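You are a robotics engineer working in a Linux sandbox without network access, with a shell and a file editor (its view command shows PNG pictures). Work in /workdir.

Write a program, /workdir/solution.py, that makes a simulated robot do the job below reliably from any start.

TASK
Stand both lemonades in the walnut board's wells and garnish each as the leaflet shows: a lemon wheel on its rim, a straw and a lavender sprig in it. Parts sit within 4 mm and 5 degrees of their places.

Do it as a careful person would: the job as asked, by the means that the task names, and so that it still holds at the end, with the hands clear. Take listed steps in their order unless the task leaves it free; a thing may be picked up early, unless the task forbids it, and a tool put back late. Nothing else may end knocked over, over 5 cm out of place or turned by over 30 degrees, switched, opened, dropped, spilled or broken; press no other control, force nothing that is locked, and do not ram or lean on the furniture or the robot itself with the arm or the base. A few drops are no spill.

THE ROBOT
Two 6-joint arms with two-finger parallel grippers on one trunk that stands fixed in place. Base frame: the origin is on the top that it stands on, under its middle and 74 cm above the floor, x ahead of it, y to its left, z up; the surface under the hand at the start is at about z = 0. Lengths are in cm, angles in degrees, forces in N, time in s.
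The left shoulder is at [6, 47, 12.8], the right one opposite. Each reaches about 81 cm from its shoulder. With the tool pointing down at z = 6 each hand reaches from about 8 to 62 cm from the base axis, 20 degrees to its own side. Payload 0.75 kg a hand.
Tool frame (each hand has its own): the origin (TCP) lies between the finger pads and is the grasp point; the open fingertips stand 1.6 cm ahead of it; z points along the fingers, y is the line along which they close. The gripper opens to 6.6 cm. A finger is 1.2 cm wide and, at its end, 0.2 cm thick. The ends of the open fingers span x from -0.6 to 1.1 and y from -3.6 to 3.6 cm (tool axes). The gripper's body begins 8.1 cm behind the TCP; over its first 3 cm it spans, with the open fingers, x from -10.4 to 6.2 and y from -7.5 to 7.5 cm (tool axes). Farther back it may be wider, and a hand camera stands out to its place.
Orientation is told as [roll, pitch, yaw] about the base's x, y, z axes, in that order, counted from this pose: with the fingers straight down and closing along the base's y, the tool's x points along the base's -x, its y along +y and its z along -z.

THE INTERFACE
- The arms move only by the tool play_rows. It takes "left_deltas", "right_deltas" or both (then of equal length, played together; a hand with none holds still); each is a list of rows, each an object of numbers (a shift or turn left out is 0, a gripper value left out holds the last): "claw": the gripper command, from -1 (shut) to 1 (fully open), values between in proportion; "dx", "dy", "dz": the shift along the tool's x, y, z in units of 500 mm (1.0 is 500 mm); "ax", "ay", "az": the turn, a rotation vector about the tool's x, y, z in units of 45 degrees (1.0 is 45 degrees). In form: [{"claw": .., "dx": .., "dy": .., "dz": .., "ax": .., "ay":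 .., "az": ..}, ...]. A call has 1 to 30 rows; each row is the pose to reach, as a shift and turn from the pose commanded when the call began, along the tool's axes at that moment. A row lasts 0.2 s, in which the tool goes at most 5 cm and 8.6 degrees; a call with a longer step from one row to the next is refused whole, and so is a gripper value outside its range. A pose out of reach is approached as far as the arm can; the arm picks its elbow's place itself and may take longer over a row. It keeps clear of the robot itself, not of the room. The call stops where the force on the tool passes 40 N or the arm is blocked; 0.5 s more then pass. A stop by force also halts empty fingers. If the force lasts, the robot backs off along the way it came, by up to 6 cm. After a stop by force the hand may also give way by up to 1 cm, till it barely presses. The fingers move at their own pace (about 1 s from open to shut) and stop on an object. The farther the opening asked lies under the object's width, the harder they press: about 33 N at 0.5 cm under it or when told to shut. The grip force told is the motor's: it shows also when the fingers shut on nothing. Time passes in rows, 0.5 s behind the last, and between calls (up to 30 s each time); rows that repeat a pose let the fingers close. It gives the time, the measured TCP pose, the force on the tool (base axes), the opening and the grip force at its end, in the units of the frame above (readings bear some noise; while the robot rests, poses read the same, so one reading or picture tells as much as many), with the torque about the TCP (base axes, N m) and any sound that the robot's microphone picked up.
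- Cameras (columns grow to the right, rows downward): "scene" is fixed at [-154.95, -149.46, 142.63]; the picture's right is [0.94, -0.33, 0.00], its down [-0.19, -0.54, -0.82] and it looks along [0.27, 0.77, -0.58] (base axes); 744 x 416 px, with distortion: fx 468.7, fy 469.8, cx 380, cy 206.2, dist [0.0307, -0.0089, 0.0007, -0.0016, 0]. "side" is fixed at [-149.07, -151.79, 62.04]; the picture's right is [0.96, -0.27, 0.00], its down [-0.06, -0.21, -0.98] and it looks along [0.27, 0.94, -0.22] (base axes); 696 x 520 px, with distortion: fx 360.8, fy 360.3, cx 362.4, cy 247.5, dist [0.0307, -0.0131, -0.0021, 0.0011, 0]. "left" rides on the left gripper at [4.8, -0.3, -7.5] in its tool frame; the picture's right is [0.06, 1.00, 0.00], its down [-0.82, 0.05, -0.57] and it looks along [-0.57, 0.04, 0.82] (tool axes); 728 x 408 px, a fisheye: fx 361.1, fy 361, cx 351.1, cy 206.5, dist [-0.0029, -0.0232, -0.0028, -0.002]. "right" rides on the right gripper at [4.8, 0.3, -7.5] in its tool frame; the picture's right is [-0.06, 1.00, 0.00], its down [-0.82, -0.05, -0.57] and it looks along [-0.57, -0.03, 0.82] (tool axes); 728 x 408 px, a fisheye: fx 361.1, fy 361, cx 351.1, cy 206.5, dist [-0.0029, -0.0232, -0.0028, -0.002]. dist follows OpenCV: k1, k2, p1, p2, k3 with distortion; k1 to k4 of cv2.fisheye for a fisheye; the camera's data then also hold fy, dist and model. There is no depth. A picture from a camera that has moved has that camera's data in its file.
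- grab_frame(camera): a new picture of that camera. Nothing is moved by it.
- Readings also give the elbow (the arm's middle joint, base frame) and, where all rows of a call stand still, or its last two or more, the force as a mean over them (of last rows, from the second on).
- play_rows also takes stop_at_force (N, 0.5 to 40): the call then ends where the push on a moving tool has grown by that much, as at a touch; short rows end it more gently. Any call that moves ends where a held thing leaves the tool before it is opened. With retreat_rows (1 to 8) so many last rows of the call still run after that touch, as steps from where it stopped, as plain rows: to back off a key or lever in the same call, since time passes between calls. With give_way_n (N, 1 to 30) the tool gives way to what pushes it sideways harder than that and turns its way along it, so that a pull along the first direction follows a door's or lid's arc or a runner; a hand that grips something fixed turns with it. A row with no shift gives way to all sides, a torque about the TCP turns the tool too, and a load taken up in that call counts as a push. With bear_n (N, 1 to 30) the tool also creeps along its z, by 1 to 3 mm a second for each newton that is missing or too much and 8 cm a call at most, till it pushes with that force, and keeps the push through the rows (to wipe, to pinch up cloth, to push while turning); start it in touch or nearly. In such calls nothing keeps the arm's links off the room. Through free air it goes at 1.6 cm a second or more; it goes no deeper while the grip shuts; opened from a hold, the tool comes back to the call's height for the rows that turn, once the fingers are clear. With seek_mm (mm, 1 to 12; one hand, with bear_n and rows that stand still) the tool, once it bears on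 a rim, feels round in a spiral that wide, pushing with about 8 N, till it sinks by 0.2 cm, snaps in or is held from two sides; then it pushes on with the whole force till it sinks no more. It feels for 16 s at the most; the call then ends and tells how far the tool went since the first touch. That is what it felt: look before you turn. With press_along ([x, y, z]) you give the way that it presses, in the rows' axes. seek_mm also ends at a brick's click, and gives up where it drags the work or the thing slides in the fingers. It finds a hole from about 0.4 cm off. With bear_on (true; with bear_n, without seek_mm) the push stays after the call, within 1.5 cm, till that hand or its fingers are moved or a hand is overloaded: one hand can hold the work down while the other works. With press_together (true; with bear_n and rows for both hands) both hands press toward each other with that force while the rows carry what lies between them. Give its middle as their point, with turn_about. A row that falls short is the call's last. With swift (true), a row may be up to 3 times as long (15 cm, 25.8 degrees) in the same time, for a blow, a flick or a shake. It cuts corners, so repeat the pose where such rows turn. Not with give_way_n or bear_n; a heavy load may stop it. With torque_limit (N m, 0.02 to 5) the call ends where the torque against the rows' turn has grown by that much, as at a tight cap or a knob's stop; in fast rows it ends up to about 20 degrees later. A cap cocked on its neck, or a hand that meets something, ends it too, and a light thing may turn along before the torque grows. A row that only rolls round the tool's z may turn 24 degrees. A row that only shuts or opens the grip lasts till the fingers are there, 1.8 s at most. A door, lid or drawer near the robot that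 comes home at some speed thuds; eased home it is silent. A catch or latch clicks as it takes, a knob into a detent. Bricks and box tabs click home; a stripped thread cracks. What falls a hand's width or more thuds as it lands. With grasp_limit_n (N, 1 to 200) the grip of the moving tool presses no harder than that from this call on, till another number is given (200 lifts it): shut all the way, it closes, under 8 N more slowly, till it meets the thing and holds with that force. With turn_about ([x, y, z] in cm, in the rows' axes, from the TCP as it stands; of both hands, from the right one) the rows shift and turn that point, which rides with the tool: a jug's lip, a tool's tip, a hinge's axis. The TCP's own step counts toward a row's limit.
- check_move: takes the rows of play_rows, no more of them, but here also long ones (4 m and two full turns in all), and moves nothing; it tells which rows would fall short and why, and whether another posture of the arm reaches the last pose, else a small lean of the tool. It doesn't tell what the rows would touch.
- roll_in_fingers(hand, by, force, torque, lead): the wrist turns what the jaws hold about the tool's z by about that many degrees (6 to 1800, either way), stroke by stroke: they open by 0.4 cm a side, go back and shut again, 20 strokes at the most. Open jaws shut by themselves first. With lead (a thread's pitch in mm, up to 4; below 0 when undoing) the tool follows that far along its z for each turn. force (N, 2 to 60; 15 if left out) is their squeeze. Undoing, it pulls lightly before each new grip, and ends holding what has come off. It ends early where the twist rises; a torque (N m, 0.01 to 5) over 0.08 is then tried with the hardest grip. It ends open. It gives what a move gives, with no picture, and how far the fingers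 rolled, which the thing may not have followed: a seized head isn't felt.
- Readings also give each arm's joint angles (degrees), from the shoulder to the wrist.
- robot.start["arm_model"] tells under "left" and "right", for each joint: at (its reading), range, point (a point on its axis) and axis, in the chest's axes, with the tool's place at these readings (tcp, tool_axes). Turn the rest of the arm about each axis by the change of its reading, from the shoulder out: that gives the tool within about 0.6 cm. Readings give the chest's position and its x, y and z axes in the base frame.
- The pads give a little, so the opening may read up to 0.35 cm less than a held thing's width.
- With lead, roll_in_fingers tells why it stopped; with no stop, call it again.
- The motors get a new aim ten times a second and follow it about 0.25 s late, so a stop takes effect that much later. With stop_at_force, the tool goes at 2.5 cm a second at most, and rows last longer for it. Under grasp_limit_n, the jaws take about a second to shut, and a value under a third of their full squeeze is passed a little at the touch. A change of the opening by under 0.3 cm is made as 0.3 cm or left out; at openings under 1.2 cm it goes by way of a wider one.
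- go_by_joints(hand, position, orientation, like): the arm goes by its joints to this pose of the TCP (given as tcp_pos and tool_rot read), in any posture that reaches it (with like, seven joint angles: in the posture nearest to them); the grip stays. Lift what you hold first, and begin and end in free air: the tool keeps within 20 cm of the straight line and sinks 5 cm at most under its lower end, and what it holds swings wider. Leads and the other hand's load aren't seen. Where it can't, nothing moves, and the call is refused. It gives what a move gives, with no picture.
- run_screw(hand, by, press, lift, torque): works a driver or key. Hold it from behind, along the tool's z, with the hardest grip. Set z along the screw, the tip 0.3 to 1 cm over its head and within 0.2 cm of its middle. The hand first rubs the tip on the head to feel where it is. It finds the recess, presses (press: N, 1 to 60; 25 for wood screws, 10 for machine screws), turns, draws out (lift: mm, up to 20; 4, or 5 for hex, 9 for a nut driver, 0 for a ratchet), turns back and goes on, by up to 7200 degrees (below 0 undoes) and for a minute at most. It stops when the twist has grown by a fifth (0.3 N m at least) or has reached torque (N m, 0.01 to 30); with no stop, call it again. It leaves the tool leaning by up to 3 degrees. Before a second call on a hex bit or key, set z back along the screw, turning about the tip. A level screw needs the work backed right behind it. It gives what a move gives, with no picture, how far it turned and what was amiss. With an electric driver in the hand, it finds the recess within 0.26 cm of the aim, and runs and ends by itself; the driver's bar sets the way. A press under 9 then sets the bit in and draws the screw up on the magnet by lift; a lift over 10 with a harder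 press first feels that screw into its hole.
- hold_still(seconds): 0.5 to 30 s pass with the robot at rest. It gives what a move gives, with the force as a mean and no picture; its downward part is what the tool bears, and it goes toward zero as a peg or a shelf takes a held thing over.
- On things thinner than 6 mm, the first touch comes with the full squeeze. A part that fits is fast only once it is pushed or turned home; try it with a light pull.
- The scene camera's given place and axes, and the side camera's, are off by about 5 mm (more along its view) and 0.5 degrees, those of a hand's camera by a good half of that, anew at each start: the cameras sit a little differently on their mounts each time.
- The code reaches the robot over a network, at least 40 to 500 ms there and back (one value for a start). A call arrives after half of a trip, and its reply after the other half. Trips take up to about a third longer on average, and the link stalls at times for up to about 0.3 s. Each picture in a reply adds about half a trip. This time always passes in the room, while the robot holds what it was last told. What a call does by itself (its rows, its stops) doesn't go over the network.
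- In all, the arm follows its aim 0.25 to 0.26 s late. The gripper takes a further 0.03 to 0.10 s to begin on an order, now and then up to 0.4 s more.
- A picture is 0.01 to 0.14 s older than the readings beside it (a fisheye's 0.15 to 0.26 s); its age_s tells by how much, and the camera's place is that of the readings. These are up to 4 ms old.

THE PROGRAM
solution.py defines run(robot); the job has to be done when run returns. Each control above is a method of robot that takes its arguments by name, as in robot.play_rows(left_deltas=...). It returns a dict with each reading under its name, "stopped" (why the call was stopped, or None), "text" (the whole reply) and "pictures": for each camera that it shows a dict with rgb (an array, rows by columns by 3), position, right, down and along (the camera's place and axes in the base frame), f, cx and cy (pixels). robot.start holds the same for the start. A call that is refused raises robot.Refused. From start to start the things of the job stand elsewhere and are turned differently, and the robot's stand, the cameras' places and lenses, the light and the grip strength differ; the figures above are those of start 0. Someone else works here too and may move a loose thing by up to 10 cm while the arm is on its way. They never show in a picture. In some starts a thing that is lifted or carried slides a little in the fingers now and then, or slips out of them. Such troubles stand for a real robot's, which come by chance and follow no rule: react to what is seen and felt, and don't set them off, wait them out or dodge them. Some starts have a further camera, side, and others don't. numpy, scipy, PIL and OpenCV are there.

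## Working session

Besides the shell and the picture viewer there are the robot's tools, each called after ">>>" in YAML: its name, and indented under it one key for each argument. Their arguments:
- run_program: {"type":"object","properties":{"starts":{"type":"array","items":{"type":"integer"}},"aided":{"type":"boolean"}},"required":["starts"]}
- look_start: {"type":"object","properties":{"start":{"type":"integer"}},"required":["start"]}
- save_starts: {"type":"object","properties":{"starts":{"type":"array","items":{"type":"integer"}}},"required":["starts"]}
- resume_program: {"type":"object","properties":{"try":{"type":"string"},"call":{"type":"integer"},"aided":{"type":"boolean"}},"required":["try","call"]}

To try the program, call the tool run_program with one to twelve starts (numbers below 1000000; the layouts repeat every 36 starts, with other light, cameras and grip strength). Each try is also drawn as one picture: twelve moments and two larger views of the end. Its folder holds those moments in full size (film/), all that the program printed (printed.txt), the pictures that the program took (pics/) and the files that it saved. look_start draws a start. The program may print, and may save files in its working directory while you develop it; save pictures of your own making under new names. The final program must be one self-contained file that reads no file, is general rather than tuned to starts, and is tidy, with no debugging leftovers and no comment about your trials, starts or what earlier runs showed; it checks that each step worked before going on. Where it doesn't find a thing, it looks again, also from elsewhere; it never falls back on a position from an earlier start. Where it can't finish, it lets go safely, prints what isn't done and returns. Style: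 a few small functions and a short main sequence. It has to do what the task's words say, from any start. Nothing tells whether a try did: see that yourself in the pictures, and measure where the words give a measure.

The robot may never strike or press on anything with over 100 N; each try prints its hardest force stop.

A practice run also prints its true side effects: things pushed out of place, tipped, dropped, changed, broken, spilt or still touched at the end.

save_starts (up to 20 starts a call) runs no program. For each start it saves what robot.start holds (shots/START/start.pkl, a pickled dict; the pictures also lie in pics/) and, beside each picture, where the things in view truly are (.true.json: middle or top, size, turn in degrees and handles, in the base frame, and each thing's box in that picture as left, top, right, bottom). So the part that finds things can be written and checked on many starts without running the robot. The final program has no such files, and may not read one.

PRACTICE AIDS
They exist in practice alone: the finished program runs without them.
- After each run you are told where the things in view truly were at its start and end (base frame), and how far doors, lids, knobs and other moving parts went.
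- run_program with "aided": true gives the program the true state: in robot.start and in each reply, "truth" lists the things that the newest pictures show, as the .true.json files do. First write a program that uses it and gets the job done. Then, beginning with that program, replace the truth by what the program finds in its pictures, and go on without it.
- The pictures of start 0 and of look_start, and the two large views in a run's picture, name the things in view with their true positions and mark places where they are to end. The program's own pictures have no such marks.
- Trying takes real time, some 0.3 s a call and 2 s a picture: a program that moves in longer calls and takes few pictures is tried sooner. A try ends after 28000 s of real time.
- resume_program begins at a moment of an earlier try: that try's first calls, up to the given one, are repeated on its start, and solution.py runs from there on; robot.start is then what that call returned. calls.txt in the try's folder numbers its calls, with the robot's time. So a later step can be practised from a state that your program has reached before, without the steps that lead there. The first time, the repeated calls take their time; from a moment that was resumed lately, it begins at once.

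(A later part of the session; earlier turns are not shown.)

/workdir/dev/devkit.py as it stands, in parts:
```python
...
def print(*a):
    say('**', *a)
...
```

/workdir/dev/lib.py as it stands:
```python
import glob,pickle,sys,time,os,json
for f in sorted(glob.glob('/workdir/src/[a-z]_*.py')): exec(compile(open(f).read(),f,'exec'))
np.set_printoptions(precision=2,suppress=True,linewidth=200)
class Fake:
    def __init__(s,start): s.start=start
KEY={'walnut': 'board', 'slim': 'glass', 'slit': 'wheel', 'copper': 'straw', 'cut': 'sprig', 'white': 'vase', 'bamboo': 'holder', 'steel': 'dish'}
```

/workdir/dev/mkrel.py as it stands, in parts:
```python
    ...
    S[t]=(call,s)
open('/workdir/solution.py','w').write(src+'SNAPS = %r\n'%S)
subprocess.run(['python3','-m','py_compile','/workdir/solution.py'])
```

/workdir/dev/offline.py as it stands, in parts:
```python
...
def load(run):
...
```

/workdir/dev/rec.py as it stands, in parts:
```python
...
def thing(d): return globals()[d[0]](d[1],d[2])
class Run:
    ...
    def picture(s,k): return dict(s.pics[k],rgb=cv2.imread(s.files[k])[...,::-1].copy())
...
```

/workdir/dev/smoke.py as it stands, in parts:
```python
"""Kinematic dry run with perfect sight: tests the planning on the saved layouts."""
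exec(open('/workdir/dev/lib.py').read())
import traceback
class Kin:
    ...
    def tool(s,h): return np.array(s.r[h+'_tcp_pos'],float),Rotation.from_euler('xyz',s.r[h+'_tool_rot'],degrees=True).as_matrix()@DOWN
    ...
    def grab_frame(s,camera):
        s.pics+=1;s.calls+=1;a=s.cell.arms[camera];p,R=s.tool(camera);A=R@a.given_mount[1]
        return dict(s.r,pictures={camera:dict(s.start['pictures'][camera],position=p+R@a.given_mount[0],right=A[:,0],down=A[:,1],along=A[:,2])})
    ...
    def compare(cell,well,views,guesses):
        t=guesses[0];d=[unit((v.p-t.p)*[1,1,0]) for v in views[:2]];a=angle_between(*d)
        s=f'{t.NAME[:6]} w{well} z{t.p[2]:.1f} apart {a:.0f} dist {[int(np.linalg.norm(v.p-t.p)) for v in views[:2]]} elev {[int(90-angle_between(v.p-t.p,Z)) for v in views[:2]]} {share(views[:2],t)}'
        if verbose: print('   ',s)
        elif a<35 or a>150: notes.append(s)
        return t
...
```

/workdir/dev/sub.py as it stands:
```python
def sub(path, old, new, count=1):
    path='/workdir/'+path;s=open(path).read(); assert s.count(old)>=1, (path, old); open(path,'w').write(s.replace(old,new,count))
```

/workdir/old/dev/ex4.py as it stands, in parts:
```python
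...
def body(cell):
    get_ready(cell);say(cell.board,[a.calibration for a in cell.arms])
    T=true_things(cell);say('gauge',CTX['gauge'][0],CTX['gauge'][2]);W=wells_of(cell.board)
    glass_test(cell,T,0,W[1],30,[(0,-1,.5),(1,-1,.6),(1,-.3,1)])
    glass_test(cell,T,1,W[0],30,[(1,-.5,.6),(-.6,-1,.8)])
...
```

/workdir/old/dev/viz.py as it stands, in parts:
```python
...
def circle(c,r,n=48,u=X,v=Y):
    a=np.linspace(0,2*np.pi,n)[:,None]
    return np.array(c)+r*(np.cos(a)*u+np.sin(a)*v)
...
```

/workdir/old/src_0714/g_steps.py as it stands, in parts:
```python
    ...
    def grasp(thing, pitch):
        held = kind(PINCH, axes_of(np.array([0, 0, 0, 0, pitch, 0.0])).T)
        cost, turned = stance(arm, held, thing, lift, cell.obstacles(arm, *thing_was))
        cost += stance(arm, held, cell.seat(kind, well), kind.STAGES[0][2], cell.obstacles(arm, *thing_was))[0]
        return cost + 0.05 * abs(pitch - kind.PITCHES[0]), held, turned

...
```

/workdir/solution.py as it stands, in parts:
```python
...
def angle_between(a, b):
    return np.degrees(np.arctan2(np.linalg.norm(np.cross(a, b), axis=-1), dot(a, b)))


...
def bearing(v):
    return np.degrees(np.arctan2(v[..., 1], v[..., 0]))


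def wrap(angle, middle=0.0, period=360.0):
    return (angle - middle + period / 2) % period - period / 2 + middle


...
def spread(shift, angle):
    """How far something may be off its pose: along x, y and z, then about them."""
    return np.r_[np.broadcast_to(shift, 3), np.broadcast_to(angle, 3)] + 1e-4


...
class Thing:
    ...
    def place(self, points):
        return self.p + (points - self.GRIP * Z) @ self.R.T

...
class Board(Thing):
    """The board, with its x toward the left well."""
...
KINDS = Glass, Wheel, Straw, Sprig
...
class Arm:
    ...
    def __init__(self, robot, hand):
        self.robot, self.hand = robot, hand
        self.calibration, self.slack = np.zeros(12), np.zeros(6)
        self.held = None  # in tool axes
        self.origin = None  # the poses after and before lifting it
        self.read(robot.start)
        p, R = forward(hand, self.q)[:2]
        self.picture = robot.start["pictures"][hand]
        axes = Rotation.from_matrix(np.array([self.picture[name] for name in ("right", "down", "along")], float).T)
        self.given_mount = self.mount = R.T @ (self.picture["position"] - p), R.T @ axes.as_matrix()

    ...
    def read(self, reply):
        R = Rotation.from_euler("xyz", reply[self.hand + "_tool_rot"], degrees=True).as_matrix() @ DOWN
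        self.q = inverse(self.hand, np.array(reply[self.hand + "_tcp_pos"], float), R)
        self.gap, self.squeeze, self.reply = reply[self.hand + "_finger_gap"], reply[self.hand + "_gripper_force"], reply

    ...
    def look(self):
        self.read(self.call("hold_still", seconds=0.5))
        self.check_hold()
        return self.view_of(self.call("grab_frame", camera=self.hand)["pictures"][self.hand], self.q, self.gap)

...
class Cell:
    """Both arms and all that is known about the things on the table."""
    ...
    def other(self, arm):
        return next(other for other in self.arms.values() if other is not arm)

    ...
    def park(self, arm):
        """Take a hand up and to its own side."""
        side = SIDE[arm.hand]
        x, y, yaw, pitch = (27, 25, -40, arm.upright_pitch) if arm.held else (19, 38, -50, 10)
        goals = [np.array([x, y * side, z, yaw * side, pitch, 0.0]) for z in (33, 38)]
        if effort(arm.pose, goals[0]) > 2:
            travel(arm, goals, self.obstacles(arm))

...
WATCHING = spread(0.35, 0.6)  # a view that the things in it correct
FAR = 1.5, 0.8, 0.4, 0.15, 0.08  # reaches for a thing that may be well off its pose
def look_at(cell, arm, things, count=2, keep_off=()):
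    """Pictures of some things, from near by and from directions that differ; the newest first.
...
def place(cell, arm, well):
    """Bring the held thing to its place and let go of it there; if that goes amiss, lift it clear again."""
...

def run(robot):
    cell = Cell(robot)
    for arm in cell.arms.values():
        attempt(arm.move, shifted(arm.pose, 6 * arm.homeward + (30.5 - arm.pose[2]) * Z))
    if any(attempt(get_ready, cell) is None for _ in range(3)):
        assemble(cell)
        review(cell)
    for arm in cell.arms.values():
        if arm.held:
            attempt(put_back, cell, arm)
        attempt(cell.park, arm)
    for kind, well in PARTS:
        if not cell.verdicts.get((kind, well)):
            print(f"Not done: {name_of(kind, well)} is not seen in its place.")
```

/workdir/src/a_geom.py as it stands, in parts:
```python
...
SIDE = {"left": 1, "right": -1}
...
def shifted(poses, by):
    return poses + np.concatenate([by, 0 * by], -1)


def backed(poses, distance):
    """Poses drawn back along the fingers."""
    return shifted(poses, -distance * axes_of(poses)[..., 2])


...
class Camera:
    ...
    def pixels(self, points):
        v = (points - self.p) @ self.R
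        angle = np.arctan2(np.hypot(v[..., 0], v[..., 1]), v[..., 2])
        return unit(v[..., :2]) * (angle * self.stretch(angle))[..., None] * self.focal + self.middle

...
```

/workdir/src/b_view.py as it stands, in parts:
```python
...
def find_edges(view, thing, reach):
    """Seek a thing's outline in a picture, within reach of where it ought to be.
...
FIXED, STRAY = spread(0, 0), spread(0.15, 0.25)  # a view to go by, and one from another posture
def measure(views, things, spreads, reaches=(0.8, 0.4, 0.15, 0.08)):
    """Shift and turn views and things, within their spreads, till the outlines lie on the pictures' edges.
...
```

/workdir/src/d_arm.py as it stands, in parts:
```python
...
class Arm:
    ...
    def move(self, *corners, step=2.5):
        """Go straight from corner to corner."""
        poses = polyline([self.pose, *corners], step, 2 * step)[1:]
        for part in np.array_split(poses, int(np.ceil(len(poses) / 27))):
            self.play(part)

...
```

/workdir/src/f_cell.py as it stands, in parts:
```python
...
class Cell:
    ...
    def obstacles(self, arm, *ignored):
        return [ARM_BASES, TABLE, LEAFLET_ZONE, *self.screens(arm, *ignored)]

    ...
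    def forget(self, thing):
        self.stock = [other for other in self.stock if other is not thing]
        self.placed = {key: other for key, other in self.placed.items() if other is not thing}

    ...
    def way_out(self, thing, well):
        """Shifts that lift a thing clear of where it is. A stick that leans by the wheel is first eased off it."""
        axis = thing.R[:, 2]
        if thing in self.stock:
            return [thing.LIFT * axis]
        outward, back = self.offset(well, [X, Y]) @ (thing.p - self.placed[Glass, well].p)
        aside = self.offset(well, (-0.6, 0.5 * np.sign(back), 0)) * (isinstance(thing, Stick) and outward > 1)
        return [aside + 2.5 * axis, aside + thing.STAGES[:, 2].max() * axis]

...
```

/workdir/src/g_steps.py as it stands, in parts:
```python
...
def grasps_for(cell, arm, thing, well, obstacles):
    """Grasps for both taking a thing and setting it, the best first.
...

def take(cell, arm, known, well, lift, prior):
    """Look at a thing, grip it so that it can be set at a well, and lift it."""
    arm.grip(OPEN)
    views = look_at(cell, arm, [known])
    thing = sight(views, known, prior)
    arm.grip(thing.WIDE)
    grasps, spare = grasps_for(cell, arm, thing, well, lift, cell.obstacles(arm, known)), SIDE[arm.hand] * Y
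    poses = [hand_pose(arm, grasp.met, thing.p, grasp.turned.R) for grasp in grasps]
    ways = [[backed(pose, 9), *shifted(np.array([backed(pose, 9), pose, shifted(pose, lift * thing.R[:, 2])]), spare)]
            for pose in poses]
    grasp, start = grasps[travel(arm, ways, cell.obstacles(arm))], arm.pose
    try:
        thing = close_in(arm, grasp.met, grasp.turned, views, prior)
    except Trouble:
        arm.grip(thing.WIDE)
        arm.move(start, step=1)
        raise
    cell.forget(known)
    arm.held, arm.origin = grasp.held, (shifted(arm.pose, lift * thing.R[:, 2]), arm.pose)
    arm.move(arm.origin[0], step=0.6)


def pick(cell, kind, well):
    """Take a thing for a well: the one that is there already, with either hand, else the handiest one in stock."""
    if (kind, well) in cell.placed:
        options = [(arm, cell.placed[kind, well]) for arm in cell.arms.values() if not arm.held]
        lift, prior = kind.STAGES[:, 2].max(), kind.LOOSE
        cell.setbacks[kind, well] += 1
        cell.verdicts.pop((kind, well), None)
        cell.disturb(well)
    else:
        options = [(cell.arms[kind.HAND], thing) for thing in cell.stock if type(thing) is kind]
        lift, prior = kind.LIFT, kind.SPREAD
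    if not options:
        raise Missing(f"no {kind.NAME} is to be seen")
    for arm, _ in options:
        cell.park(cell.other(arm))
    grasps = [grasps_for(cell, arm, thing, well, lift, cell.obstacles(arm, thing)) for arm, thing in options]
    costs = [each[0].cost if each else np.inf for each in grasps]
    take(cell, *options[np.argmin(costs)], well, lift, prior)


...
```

```bash
cd /workdir; cat > /tmp/e2.py <<'EOF'
import sys; sys.path.insert(0,'/workdir/dev')
from sub import sub
sub('src/f_cell.py','''        if thing in self.stock:
            return [thing.LIFT * axis]
''','''        if (type(thing), well) not in self.placed:
            return [thing.LIFT * axis]
''')
sub('src/f_cell.py','"""Shifts that lift a thing clear of where it is. A stick that leans by the wheel is first eased off it."""','"""Shifts that lift a thing for a well clear of where it is. A stick that leans by the wheel is eased off it."""')
sub('src/g_steps.py','def take(cell, arm, known, well, lift, prior):','def take(cell, arm, known, well, prior):')
sub('src/g_steps.py','''    grasps, spare = grasps_for(cell, arm, thing, well, lift, cell.obstacles(arm, known)), SIDE[arm.hand] * Y
''','''    grasps, lift = grasps_for(cell, arm, thing, well, cell.obstacles(arm, known)), cell.way_out(thing, well)[-1]
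''')
sub('src/g_steps.py','''    ways = [[backed(pose, 9), *shifted(np.array([backed(pose, 9), pose, shifted(pose, lift * thing.R[:, 2])]), spare)]
''','''    ways = [[backed(pose, 9), *shifted(np.array([backed(pose, 9), pose, shifted(pose, lift)]), SIDE[arm.hand] * Y)]
''')
sub('src/g_steps.py','''    cell.forget(known)
    arm.held, arm.origin = grasp.held, (shifted(arm.pose, lift * thing.R[:, 2]), arm.pose)
    arm.move(arm.origin[0], step=0.6)
''','''    way = [shifted(arm.pose, by) for by in cell.way_out(thing, well)]
    cell.forget(known)
    arm.held, arm.origin = grasp.held, (way[-1], arm.pose)
    arm.move(*way, step=0.6)
''')
sub('src/g_steps.py','''        lift, prior = kind.STAGES[:, 2].max(), kind.LOOSE
''','''        prior = kind.LOOSE
''')
sub('src/g_steps.py','''        lift, prior = kind.LIFT, kind.SPREAD
''','''        prior = kind.SPREAD
''')
sub('src/g_steps.py','grasps_for(cell, arm, thing, well, lift, cell.obstacles(arm, thing))','grasps_for(cell, arm, thing, well, cell.obstacles(arm, thing))')
sub('src/g_steps.py','take(cell, *options[np.argmin(costs)], well, lift, prior)','take(cell, *options[np.argmin(costs)], well, prior)')
EOF
python3 /tmp/e2.py; cat dev/smoke.py | head -70; cat dev/devkit.py | head -80
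```

```text
"""Kinematic dry run with perfect sight: tests the planning on the saved layouts."""
exec(open('/workdir/dev/lib.py').read())
import traceback
class Kin:
    class Refused(Exception): pass
    def __init__(s,start):
        s.start=start;s.r={k:v for k,v in start.items()};s.r['text']='';s.r['stopped']=None;s.t=0;s.calls=0;s.pics=0
    def tool(s,h): return np.array(s.r[h+'_tcp_pos'],float),Rotation.from_euler('xyz',s.r[h+'_tool_rot'],degrees=True).as_matrix()@DOWN
    def check_move(s,**k): return {'text':''}
    def hold_still(s,seconds): s.t+=seconds;s.calls+=1;return dict(s.r)
    def grab_frame(s,camera):
        s.pics+=1;s.calls+=1;a=s.cell.arms[camera];p,R=s.tool(camera);A=R@a.given_mount[1]
        return dict(s.r,pictures={camera:dict(s.start['pictures'][camera],position=p+R@a.given_mount[0],right=A[:,0],down=A[:,1],along=A[:,2])})
    def play_rows(s,left_deltas=None,right_deltas=None,grasp_limit_n=None,**kw):
        h='left' if left_deltas else 'right';rows=left_deltas or right_deltas;p,R=s.tool(h);s.calls+=1;s.t+=.2*len(rows)+.5
        assert 1<=len(rows)<=30,len(rows)
        D=np.array([[r.get(k,0) for k in('dx','dy','dz','ax','ay','az')] for r in [{}]+rows]);Rs=turn(45*D[:,3:])
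        st=np.linalg.norm(np.diff(50*D[:,:3],axis=0),axis=1).max();tu=np.linalg.norm(turned_by(np.swapaxes(Rs[:-1],1,2)@Rs[1:]),axis=1).max()
        assert st<=5 and tu<=8.6,(st,tu)
        if 'claw' in rows[-1]:
            g=(rows[-1]['claw']+1)*3.3;s.r[h+'_finger_gap']=g+.2*bool(grasp_limit_n);s.r[h+"_gripper_force"]=min(grasp_limit_n or 0,20)
            return dict(s.r)
        p,R=p+R@D[-1,:3]*50,R@Rs[-1]
        q=inverse(h,p,R);e,w=forward(h,q)[2:]
        q[1]+=.02*np.linalg.norm((w-shoulder(h))[:2])*0;q0=s.cell.arms[h].q
        def droop(q):
            e,w=forward(h,q)[2:];return np.array([0,.02*np.linalg.norm((w-shoulder(h))[:2]),.017*np.linalg.norm((w-e)[:2]),0,0,0])
        # rows count from the last command
        a=s.cell.arms[h];c=a.q+FRICTION*a.slack-droop(a.q);p,R=forward(h,c)[:2]
        q=inverse(h,p+R@D[-1,:3]*50,R@Rs[-1]);q=q+droop(q+droop(q));p,R=forward(h,q)[:2]
        s.r[h+'_tcp_pos']=p;s.r[h+'_tool_rot']=Rotation.from_matrix(R@DOWN).as_euler('xyz',degrees=True)
        return dict(s.r)
Cell0=Cell
def true_things(n):
    T={}
    for c in('scene','side','left','right'):
        f=f'/workdir/shots/{n}/pics/000_{c}.true.json'
        if os.path.exists(f):
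            for t in json.load(open(f))['things']: T[t['name'],tuple(t['centre'])]=t
    out=[];board=None
    for t in T.values():
        k=KEY.get(t['name'].split()[0]);c=np.array(t['centre']);R=about(Z,t['yaw'])@about(Y,t['tilt'])
        if k=='board': board=Board(c*[1,1,0],about(Z,wrap(t['yaw'],90,180)))
        for kind,name,m in((Glass,'glass',7.5),(Wheel,'wheel',0),(Straw,'straw',10),(Sprig,'sprig',11.5)):
            if k==name: out.append(kind(c+(kind.GRIP-m)*R[:,2],R))
    return board,out
def smoke(n,verbose=False):
    G=globals();G['Cell']=Cell0;rob=Kin(pickle.load(open(f'/workdir/shots/{n}/start.pkl','rb')));cell=rob.cell=Cell(rob);board,things=true_things(n);notes=[]
    def ready(cell):
        cell.board=board;cell.stock=list(things);cell.stands=[t.stand()[None] for t in things]
        for arm in cell.arms.values(): cell.park(arm)
    def share(views,t): return [round(float(v.shows(v.pixels(t.place(t.MARKS))).mean()),1) for v in views]
    def sight(views,thing,prior): return thing
    def compare(cell,well,views,guesses):
        t=guesses[0];d=[unit((v.p-t.p)*[1,1,0]) for v in views[:2]];a=angle_between(*d)
        s=f'{t.NAME[:6]} w{well} z{t.p[2]:.1f} apart {a:.0f} dist {[int(np.linalg.norm(v.p-t.p)) for v in views[:2]]} elev {[int(90-angle_between(v.p-t.p,Z)) for v in views[:2]]} {share(views[:2],t)}'
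        if verbose: print('   ',s)
        elif a<35 or a>150: notes.append(s)
        return t
    G.update(get_ready=ready,sight=sight,compare=compare,survey=lambda *a:None,plumb=lambda cell,views,stick:stick,slide=lambda *a:0,drift=lambda *a:(0,0),search=lambda *a:notes.append('SEARCH'),print=lambda *a,**k:__builtins__.print(*a,**k))
    t0=time.process_time()
    G['Cell']=lambda robot:cell
    try: run(rob)
    except Exception: notes.append(traceback.format_exc()[-500:])
    print(n,f'placed {len(cell.placed)} ok {sum(cell.verdicts.values())} setbacks {sum(cell.setbacks.values())} t {rob.t:.0f} calls {rob.calls} pics {rob.pics} cpu {time.process_time()-t0:.0f}',*notes,sep=' | ',flush=True)
if __name__=='__main__':
    for n in sys.argv[1:]: smoke(int(n),len(sys.argv)==2)


# ======== development only
import pickle, time, traceback, io, builtins
np.set_printoptions(precision=2, suppress=True, linewidth=200)
OUT, REC, PICS, CTX, LIMIT = [], [], [], {'t': 0}, 2300
KEY = {'walnut': 'Board', 'slim': 'Glass', 'slit': 'Wheel', 'copper': 'Straw', 'cut': 'Sprig', 'white': 'vase', 'bamboo': 'holder', 'steel': 'dish'}
MID = dict(Board=.85, Glass=7.5, Wheel=0, Straw=10, Sprig=11.5)
def say(*a):
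    s = io.StringIO(); builtins.print(*a, file=s); OUT.append('%4d %5.0f p%-3d ' % (CTX.get('n', 0), CTX.get('t', 0), len(PICS)) + s.getvalue().rstrip())
    open('out.txt', 'a').write(OUT[-1] + '\n')
def print(*a):
    say('**', *a)
class Spy:
    def __init__(s, robot): s.robot, s.start, s.Refused = robot, robot.start, robot.Refused
    def __getattr__(s, name):
        def call(**kw):
            r = getattr(s.robot, name)(**kw); CTX['n'] = CTX.get('n', 0) + 1
            if 'time_s' in r: CTX['t'] = r['time_s']
            if CTX['t'] > LIMIT: raise RuntimeError('time cap')
            if name == 'grab_frame':
                pic = r['pictures'][kw['camera']]; pic['k'], pic['hand'] = len(PICS), kw['camera']
                PICS.append(dict({k: v for k, v in pic.items() if k != 'rgb'}, truth=r.get('truth'), call=CTX['n']))
                for t in r.get('truth') or []:
                    if 'board' in t['name']: CTX['board'] = t
            odd = {k: v for k, v in r.items() if v and ('reach' in k or 'sound' in k or 'short' in k or k == 'stopped' or 'heard' in k or 'micro' in k)}
            if odd and (name != 'check_move' or 'meet the' in r['text']): say('!!', name, str(list(odd.values()))[-130:] if name != 'check_move' else '')
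            return r
        return call
def gauge():
    b, t = CTX['cell'].board, CTX.get('board')
    if b is None or t is None: return None
    a = wrap(bearing(b.R[:, 0]) - t['yaw'], 0, 180); R = about(Z, a)
    return a, R, np.r_[b.p[:2], 0] - R @ np.r_[t['centre'][:2], 0]
def vs_truth(thing, views, g=None):
    name = type(thing).__name__; m = thing.place(MID[name] * Z); g = g or gauge()
    tilt = angle_between(thing.R[:, 2], Z)
    T = [t for v in sorted(views, key=lambda v: -v.picture.get('k', -1))[:3] for t in (PICS[v.picture['k']]['truth'] or []) if KEY.get(t['name'].split()[0]) == name]
    s = f'{name} at {m} tilt {tilt:.2f}' + (' yaw %.1f' % wrap(bearing(thing.R[:, 0]), 90, 180) if name == 'Wheel' else '')
    if not T or not g: return s
    t = min(T, key=lambda t: np.linalg.norm(g[1] @ t['centre'] + g[2] - m).round(0))
    return s + f" | err {m - g[1] @ t['centre'] - g[2]} true tilt {t['tilt']}" + (' yawerr %.1f' % wrap(bearing(thing.R[:, 0]) - t['yaw'] - g[0], 0, 180) if name == 'Wheel' else '')
def _vd(v): return dict(k=v.picture.get('k'), tool=v.tool, p=v.p, R=v.R, gap=v.gap)
def _td(t): return type(t).__name__, t.p, t.R
_measure = measure
def measure(views, things, spreads, *a):
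    fit = _measure(views, things, spreads, *a); CTX['fit'] = fit
    if CTX.get('tag'):
        CTX['last'] = dict(tag=CTX['tag'], call=CTX.get('n'), views=[_vd(v) for v in views], things=[_td(t) for t in things], spreads=spreads, reaches=a, gauge=gauge(), out=[_td(t) for t in fit.things])
    return fit
def _spied(name, f, before=None, after=None):
    def g(*a, **k):
        old = CTX.get('tag'); CTX['tag'] = name
        if before: before(*a, **k)
        r = None
        try:
            r = f(*a, **k); return r
        finally:
            if after: after(r, *a, **k)
            CTX['tag'] = old
    return g
def _report(name):
    def after(r, *a, **k):
        fit = CTX['fit']; REC.append(CTX['last']); n = len(fit.views)
        sd = np.sqrt(np.diag(fit.covariance))[6 * n:6 * n + 6]
        say(f'  {name} #{len(REC) - 1}', vs_truth(fit.things[0], fit.views), '| q', ' '.join('/'.join('%d:%d' % x for x in zip(h, s)) for h, s in zip(fit.hits.T, fit.shown.T)), 'sd %.2f %.2f' % (sd[:3].max(), sd[3:5].max()))
    return after
def _state(a): return f"{a.hand} {a.pose} F {a.reply[a.hand + '_ft_force']} gap {a.gap}"
def _stock(r, cell, *a, **k):
    for t in cell.stock:
        say('  stock', vs_truth(t, [SimpleNamespace(picture=p) for p in PICS if any(KEY.get(x['name'].split()[0]) == type(t).__name__ for x in p['truth'] or [])][-3:]))
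    CTX['ready'] = dict(call=CTX.get('n'), board=_td(cell.board), stock=[_td(t) for t in cell.stock], cal={h: (a.calibration, a.mount, a.given_mount) for h, a in cell.arms.items()})
sight = _spied('sight', sight, after=_report('sight'))
compare = _spied('compare', compare, after=_report('compare'))
get_ready = _spied('ready', get_ready, after=_stock)
advance = _spied("advance", advance, before=lambda cell, kind, well: (snap(cell), say("ADVANCE", kind.__name__, well, {k.__name__[:3] + str(w): int(v) for (k, w), v in cell.verdicts.items() if not v})))
for _n in ('pick', 'place', 'put_back', 'inspect', 'search', 'find_board', 'survey', 'recover'):
    globals()[_n] = _spied(_n, globals()[_n], before=lambda *a, _n=_n, **k: say(' ' + _n.upper()))
def _plumb(r, cell, views, stick):
    fit = CTX['fit']; REC.append(dict(CTX['last'], raw=[_vd(v) for v in views], own=[_vd(v.companion) for v in views], stick=_td(stick), board=_td(cell.board), lags=[v.lag for v in views])); sd = np.sqrt(np.diag(fit.covariance))[6 * len(fit.views) + 2:][:3]
```

```bash
cd /workdir; sed -i 's/def compare(cell,well,views,guesses):/def compare(cell,well,views,guesses,prior):/' dev/smoke.py
cat > dev/mklab.py <<'EOF'
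"""mklab.py RUN body.py -> solution.py = src + the calibration of a plain run + body (defines lab(cell))"""
exec(open('/workdir/dev/offline.py').read())
cell,V=load(sys.argv[1]);L=lambda x:[L(y) for y in x] if isinstance(x,tuple) else 'np.array(%r)'%np.array(x).tolist()
s=''.join(open(f).read() for f in sorted(glob.glob('/workdir/src/[a-z]_*.py')))+open(sys.argv[2]).read()
s+='\n\ndef run(robot):\n    cell = Cell(robot)\n    cell.board = Board(%s, %s)\n'%(L(cell.board.p),L(cell.board.R))
for h,a in cell.arms.items():
    s+='    a = cell.arms[%r]; a.calibration = %s; a.mount = %s, %s\n'%(h,L(a.calibration),L(a.mount[0]),L(a.mount[1]))
s+='    np.set_printoptions(precision=2, suppress=True, linewidth=200)\n    lab(cell)\n'
s=s.replace('''        self.picture = robot.start["pictures"][hand]''','''        self.picture = robot.grab_frame(camera=hand)["pictures"][hand]''')
open('/workdir/solution.py','w').write(s)
EOF
cat > dev/lab11.py <<'EOF'


def lab(cell):
    for kind in KINDS:
        for well in (0, 1):
            cell.placed[kind, well] = cell.seat(kind, well); cell.verdicts[kind, well] = True
    for rep in range(3):
      for well in (0, 1):
        glass = cell.placed[Glass, well]
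        arm = max(cell.arms.values(), key=lambda arm: np.linalg.norm(arm.tool[0] - glass.p)) if rep != 1 else min(cell.arms.values(), key=lambda arm: np.linalg.norm(arm.tool[0] - glass.p))
        cell.park(cell.other(arm))
        toppled = [np.array([[*glass.p[:2], 4, 14, 18], [*glass.p[:2], 6.5, 18, 25]])]
        seat = cell.seat(Wheel, well); cell.verdicts.pop((Wheel, well))
        side = look_at(cell, arm, [glass, seat], 3, toppled) + [cell.other(arm).look()]
        top = look_at(cell, arm, [cell.board, seat], 1, toppled, slant=0)
        out = []
        for views in (side, side + top, top):
            for yaw in (0.8, 4, 10):
                t = compare(cell, well, views, [seat], spread(0.6, (0.8, 0.8, yaw)))
                out.append('%.1f' % wrap(bearing(t.R[:, 0]) - bearing(seat.R[:, 0]), 0, 180))
            out.append(str((t.place(0 * Z) - cell.seat(Wheel, well).place(0 * Z)) @ seat.R) + ' |')
        print(well, arm.hand, 'top slant %.0f dist %.0f' % (angle_between(top[0].p - seat.p, Z), np.linalg.norm(top[0].p - seat.p)), *out)
        cell.verdicts[Wheel, well] = True
        cell.park(arm)
EOF
python3 dev/mklab.py 085_start65 dev/lab11.py && python3 -m py_compile solution.py && tail -8 solution.py | cut -c1-150
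```

```text
def run(robot):
    cell = Cell(robot)
    cell.board = Board(np.array([16.18530636400432, 2.3494547262963663, -1.9508415878389196e-09]), np.array([[-0.13752043843578932, -0.990498929334317
    a = cell.arms['left']; a.calibration = np.array([0.236823889280553, 0.04349617505764062, -0.4764451816733729, -0.6495754514985459, 3.3344336873740
    a = cell.arms['right']; a.calibration = np.array([-0.29172002804200986, -0.25762540955102187, -0.35645443240929525, 1.2797759232941825, 2.55102040
    np.set_printoptions(precision=2, suppress=True, linewidth=200)
    lab(cell)
```

>>> resume_program:
  try: "085_start65"
  call: 1208

```text
start 65: the program crashed; ended at 2108 s after 103 calls; force stops 0; side effects: none; picture: runs/091_start65/film.png
truly, at the start (base frame, cm): walnut serving board middle [17.0, 2.3, 0.9], turned -82.0 degrees; slim lemonade glass middle [3.5, 20.2, 7.5], turned -90.0 degrees; slit lemon wheel middle [4.8, -17.2, 3.2], turned 9.0 degrees; copper straw middle [32.6, -18.7, 10.6], turned -75.0 degrees; cut lavender sprig middle [27.6, 17.8, 11.2], turned -95.0 degrees; slim lemonade glass middle [15.5, 23.1, 7.5], turned -111.0 degrees; slit lemon wheel middle [5.7, -22.7, 3.2], turned 9.0 degrees; copper straw middle [34.0, -24.1, 10.6], turned -75.0 degrees; cut lavender sprig middle [15.5, 32.4, 11.2], turned -56.0 degrees; leaflet middle [42.3, 9.3, 13.3], turned -92.0 degrees; white bud vase middle [27.2, 20.3, 3.5], turned -94.0 degrees; bamboo straw holder middle [33.3, -21.4, 2.5], turned -75.0 degrees; white bud vase middle [13.3, 33.8, 3.5], turned -54.0 degrees; steel garnish dish middle [8.6, -19.4, 1.8], turned -81.0 degrees
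truly, at the end (base frame, cm): walnut serving board middle [17.0, 2.3, 0.9], turned -82.0 degrees; slim lemonade glass middle [17.8, -3.8, 8.3], turned -77.0 degrees; slit lemon wheel middle [18.0, -6.5, 15.4], turned -76.0 degrees; copper straw middle [18.2, -3.0, 12.0], turned -85.0 degrees; cut lavender sprig middle [15.8, 7.6, 13.5], turned 6.0 degrees; slim lemonade glass middle [16.2, 8.2, 8.3], turned -166.0 degrees; slit lemon wheel middle [15.8, 10.8, 15.4], turned -82.0 degrees; copper straw middle [17.0, 7.8, 12.0], turned -42.0 degrees; cut lavender sprig middle [17.0, -3.4, 13.5], turned -44.0 degrees; white bud vase middle [13.3, 33.8, 3.5], turned -54.0 degrees; steel garnish dish middle [8.6, -19.4, 1.8], turned -81.0 degrees; bamboo straw holder middle [33.3, -21.4, 2.5], turned -75.0 degrees; white bud vase middle [27.2, 20.3, 3.5], turned -94.0 degrees; leaflet middle [42.3, 9.3, 13.3], turned -92.0 degrees
0 right top slant 41 dist 28 0.7 1.7 1.9 [-0.1  -0.    0.06] | 1.0 1.5 1.6 [-0.12 -0.02  0.08] | 0.1 -4.1 -4.5 [ 0.36 -0.22 -0.6 ] |
1 left top slant 25 dist 24 0.3 10.6 11.4 [0.08 0.3  0.02] | 1.7 11.1 11.7 [ 0.11  0.28 -0.  ] | 1.0 2.5 2.6 [-0.01  0.43 -0.35] |
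0 left top slant 15 dist 24 -0.2 -0.6 -0.8 [-0.3   0.2   0.05] | -0.0 -0.1 -0.2 [-0.23  0.15  0.1 ] | 0.3 2.5 2.8 [-0.14  0.13 -0.17] |
1 right top slant 16 dist 25 1.2 8.3 8.6 [0.08 0.2  0.07] | 2.2 8.4 8.6 [0.1  0.21 0.08] | 0.9 2.6 3.0 [ 0.04  0.39 -0.27] |
Traceback (most recent call last):
  File "solution.py", line 1734, in run
    lab(cell)
    ~~~^^^^^^
  File "solution.py", line 1720, in lab
    t = compare(cell, well, views, [seat], spread(0.6, (0.8, 0.8, yaw)))
  File "solution.py", line 1302, in compare
    raise Trouble(f"the {guesses[0].NAME} is not clearly seen at its place")
<run_path>.Trouble: the lemon wheel is not clearly seen at its place
```

```bash
cd /workdir; cp old/final_B.py solution.py
```

```text
(no output)
```

```bash
cd /workdir; cmp solution.py old/final_B.py && echo clean; ls runs/091_start65/pics | grep png | sort -n | tr '\n' ' '; cat dev/zoomw.py; ls shots
```

```text
clean
1278_left.png 1279_right.png 1283_right.png 1287_right.png 1291_right.png 1293_left.png 1297_right.png 1303_left.png 1308_left.png 1314_left.png 1316_right.png 1320_left.png 1326_left.png 1330_left.png 1335_left.png 1337_right.png 1341_left.png 1347_right.png 1351_right.png 1355_right.png 1357_left.png 1361_right.png 1367_right.png 1372_right.png 1376_right.png 1378_left.png 1382_right.png """zoomw.py RUN pic... : upright (gravity aligned) pinhole crops about the lemon wheel"""
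exec(open('/workdir/dev/lib.py').read())
run=sys.argv[1];ims=[]
for n in sys.argv[2:]:
    f=glob.glob(f'/workdir/runs/{run}/pics/{n}_*.png')[0];d=json.load(open(f[:-3]+'json'));im=cv2.imread(f)
    hsv=cv2.cvtColor(im,cv2.COLOR_BGR2HSV);m=((hsv[...,0]>18)&(hsv[...,0]<33)&(hsv[...,1]>150)&(hsv[...,2]>70)).astype(np.uint8)
    k,lab,st,c=cv2.connectedComponentsWithStats(cv2.morphologyEx(m,cv2.MORPH_CLOSE,np.ones((7,7))));i=1+np.argmax(st[1:,4])
    K=np.array([[d['f'],0,d['cx']],[0,d.get('fy',d['f']),d['cy']],[0,0,1.]]);D=np.array(d['dist'],float)
    R=np.array([d['right'],d['down'],d['along']]).T
    u=cv2.fisheye.undistortPoints(c[i].reshape(1,1,2),K,D).ravel();a=R@unit(np.r_[u,1]);r=unit(np.cross(a,Z));dn=np.cross(a,r)
    g=np.stack(np.meshgrid(np.linspace(-.3,.3,400),np.linspace(-.22,.53,500)),-1);rays=(a+g[...,:1]*r+g[...,1:]*dn)@R
    px=cv2.fisheye.distortPoints((rays[...,:2]/rays[...,2:]).reshape(-1,1,2),K,D).reshape(500,400,2).astype(np.float32)
    o=cv2.remap(im,px[...,0],px[...,1],cv2.INTER_CUBIC);o=np.uint8(255*(o/255.)**.75);cv2.putText(o,n+' az%.0f el%.0f'%(bearing(a),np.degrees(np.arcsin(a[2]))),(4,16),0,0.55,(0,255,255),2);ims.append(o)
n=4;ims+=[0*ims[0]]*(-len(ims)%n)
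cv2.imwrite('/tmp/v.png',np.vstack([np.hstack(ims[i:i+n]) for i in range(0,len(ims),n)]))
0
1
10
11
12
13
14
15
16
17
18
19
2
20
21
22
23
24
25
26
27
28
29
3
30
31
32
33
34
35
38
4
5
58
59
6
61
63
64
65
69
7
8
9
```

```bash
cd /workdir; cat > /tmp/t1.py <<'EOF'
exec(open('/workdir/dev/offline.py').read())
import shutil
cell,V0=load('085_start65'); shutil.copy('/tmp/cal_085_start65.pkl','/tmp/cal_091_start65.pkl')
cell,V=load('091_start65')
for kind in KINDS:
    for well in (0, 1):
        cell.placed[kind, well] = cell.seat(kind, well); cell.verdicts[kind, well] = True
def draw(v,t,z=5):
    c=v.pixels(t.place(0*Z)[None])[0];x0,y0=int(c[0])-60,int(c[1])-60
    im=np.pad(v.picture['rgb'],((200,200),(200,200),(0,0)))[y0+200:y0+320,x0+200:x0+320,::-1]
    im=cv2.resize(im,None,fx=3,fy=3,interpolation=cv2.INTER_CUBIC).copy()
    pts,sl,gaps,cu=find_edges(v,t,0.15)
    for p,g in zip(v.pixels(pts),gaps):
        cv2.circle(im,tuple(int(round(a)) for a in (p-[x0,y0]+.5)*3-.5),1,(0,0,255) if np.isnan(g) else (255,0,0),-1)
    return im
rows=[]
for well,ks in ((1,[1303,1308,1314,1320]),(1,[1347,1351,1355,1361]),(0,[1283,1287,1291,1297]),(0,[1326,1330,1335,1341])):
    views=[V(k) for k in ks];seat=cell.seat(Wheel,well)
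    others=[cell.board,cell.placed[Glass,well]]
    fit=measure(views,[seat]+others,[WATCHING]*4+[spread(0.6,(0.8,0.8,8)),FIXED,spread((.2,.2,.05),0)],FAR[1:])
    t=fit.things[0];print(well,wrap(bearing(t.R[:,0])-bearing(seat.R[:,0]),0,180),fit.hits.T,fit.shown.T, np.sqrt(fit.covariance[29,29]))
    rows.append(np.hstack([draw(v,t) for v in fit.views]))
cv2.imwrite('/tmp/v.png',np.vstack(rows))
EOF
python3 /tmp/t1.py
```

```text
1 7.965487604343878 [[ 37  17  60  25]
 [ 51  80  67 105]
 [ 63  68  58  54]] [[ 79  65  79  65]
 [109 125  93 162]
 [124 119 117 102]] 0.7721768003585319
1 8.01258451305955 [[41 61 69 32]
 [62 52 88 94]
 [49 50 64 75]] [[ 60  79  79  65]
 [133 123 151 117]
 [117 124 124 124]] 0.44679853233110917
0 1.6345019918137922 [[19 43 20 17]
 [47 53 51 81]
 [73 62 70 99]] [[ 65  79  65  65]
 [107  91 129 122]
 [124 112 124 124]] 0.4779224231576617
0 0.10983361016228343 [[ 35  45  46  46]
 [ 53  76  83 102]
 [ 37  42  56  69]] [[ 65  79  65  65]
 [ 92 149 152 158]
 [110 124 124 119]] 0.3616438124512516
```

View /tmp/v.png

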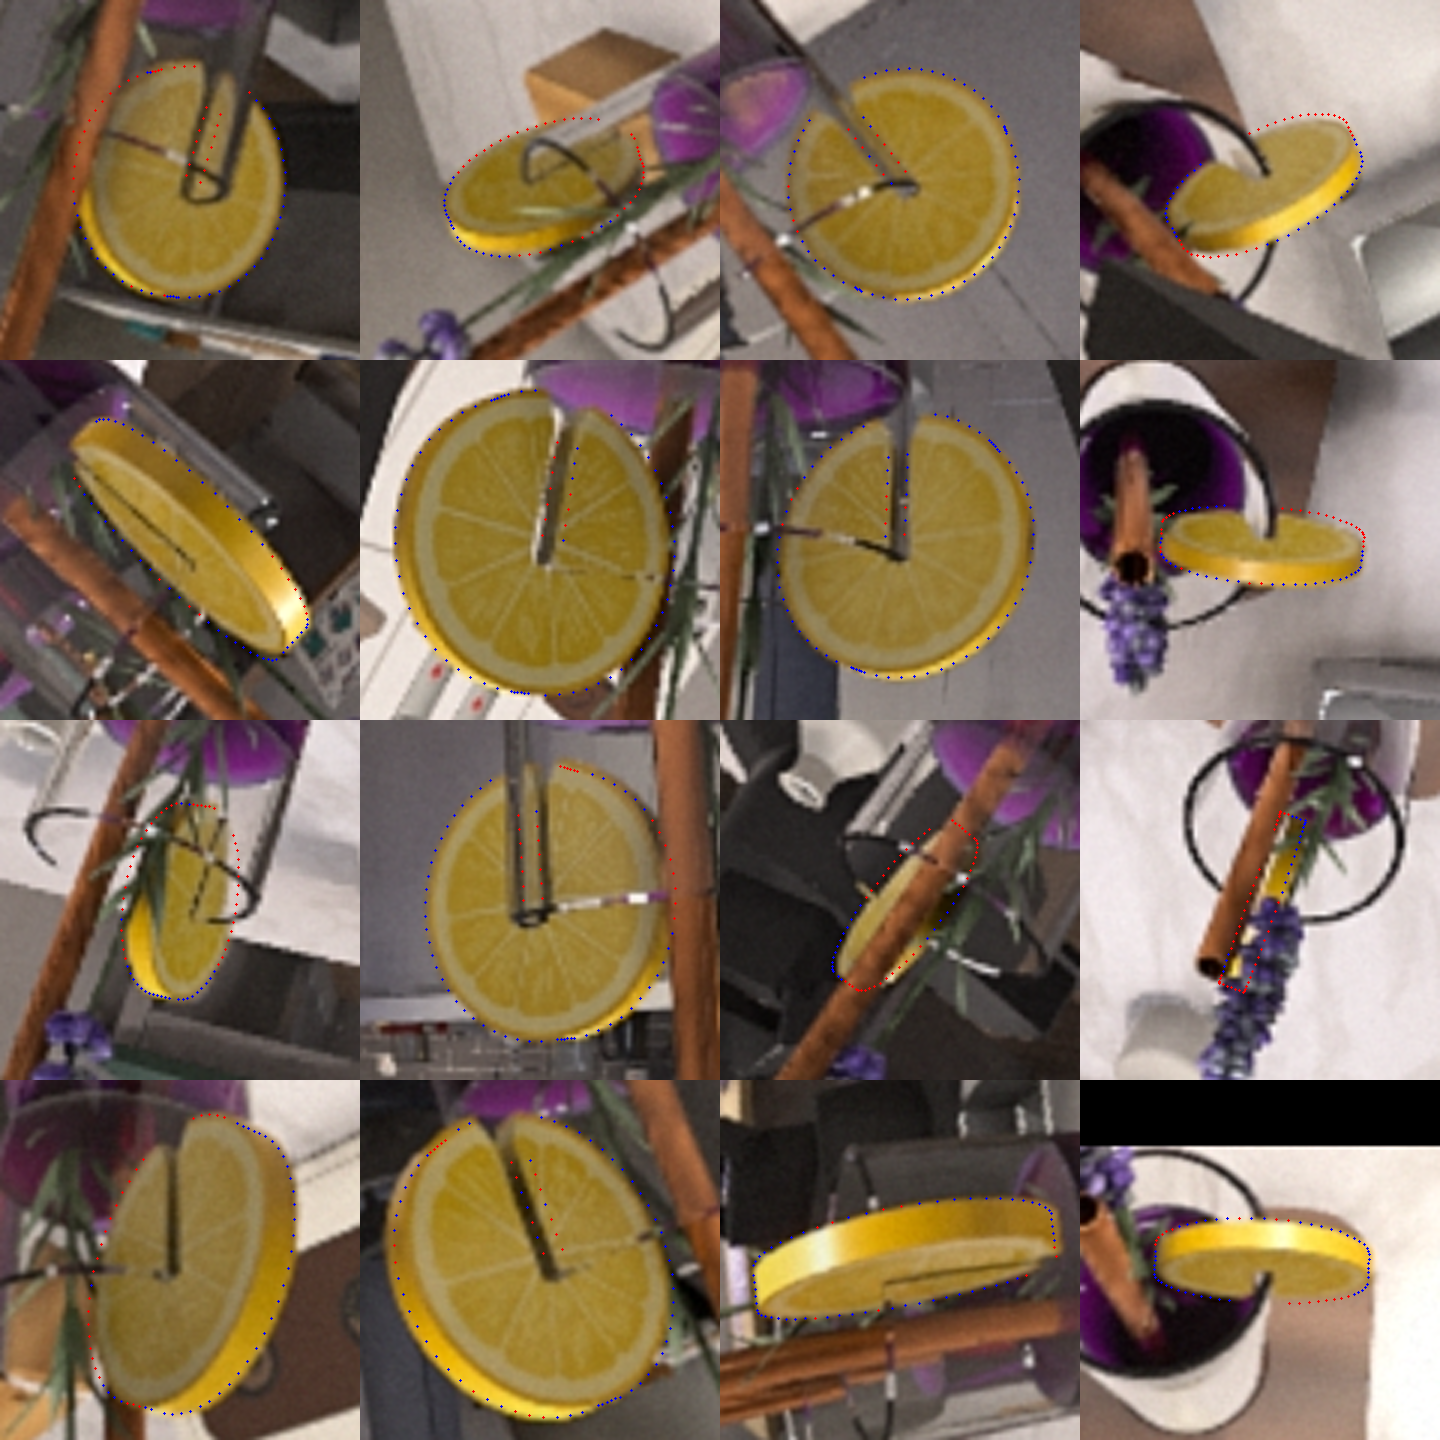

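>>> save_starts:
  starts: [57,60,47,71]

```text
shots/57: start.pkl, pics/000_scene.true.json, pics/000_right.true.json, pics/000_left.true.json, pics/000_side.true.json
shots/60: start.pkl, pics/000_scene.true.json, pics/000_right.true.json, pics/000_left.true.json, pics/000_side.true.json
shots/47: start.pkl, pics/000_scene.true.json, pics/000_right.true.json, pics/000_left.true.json, pics/000_side.true.json
shots/71: start.pkl, pics/000_scene.true.json, pics/000_right.true.json, pics/000_left.true.json, pics/000_side.true.json
```

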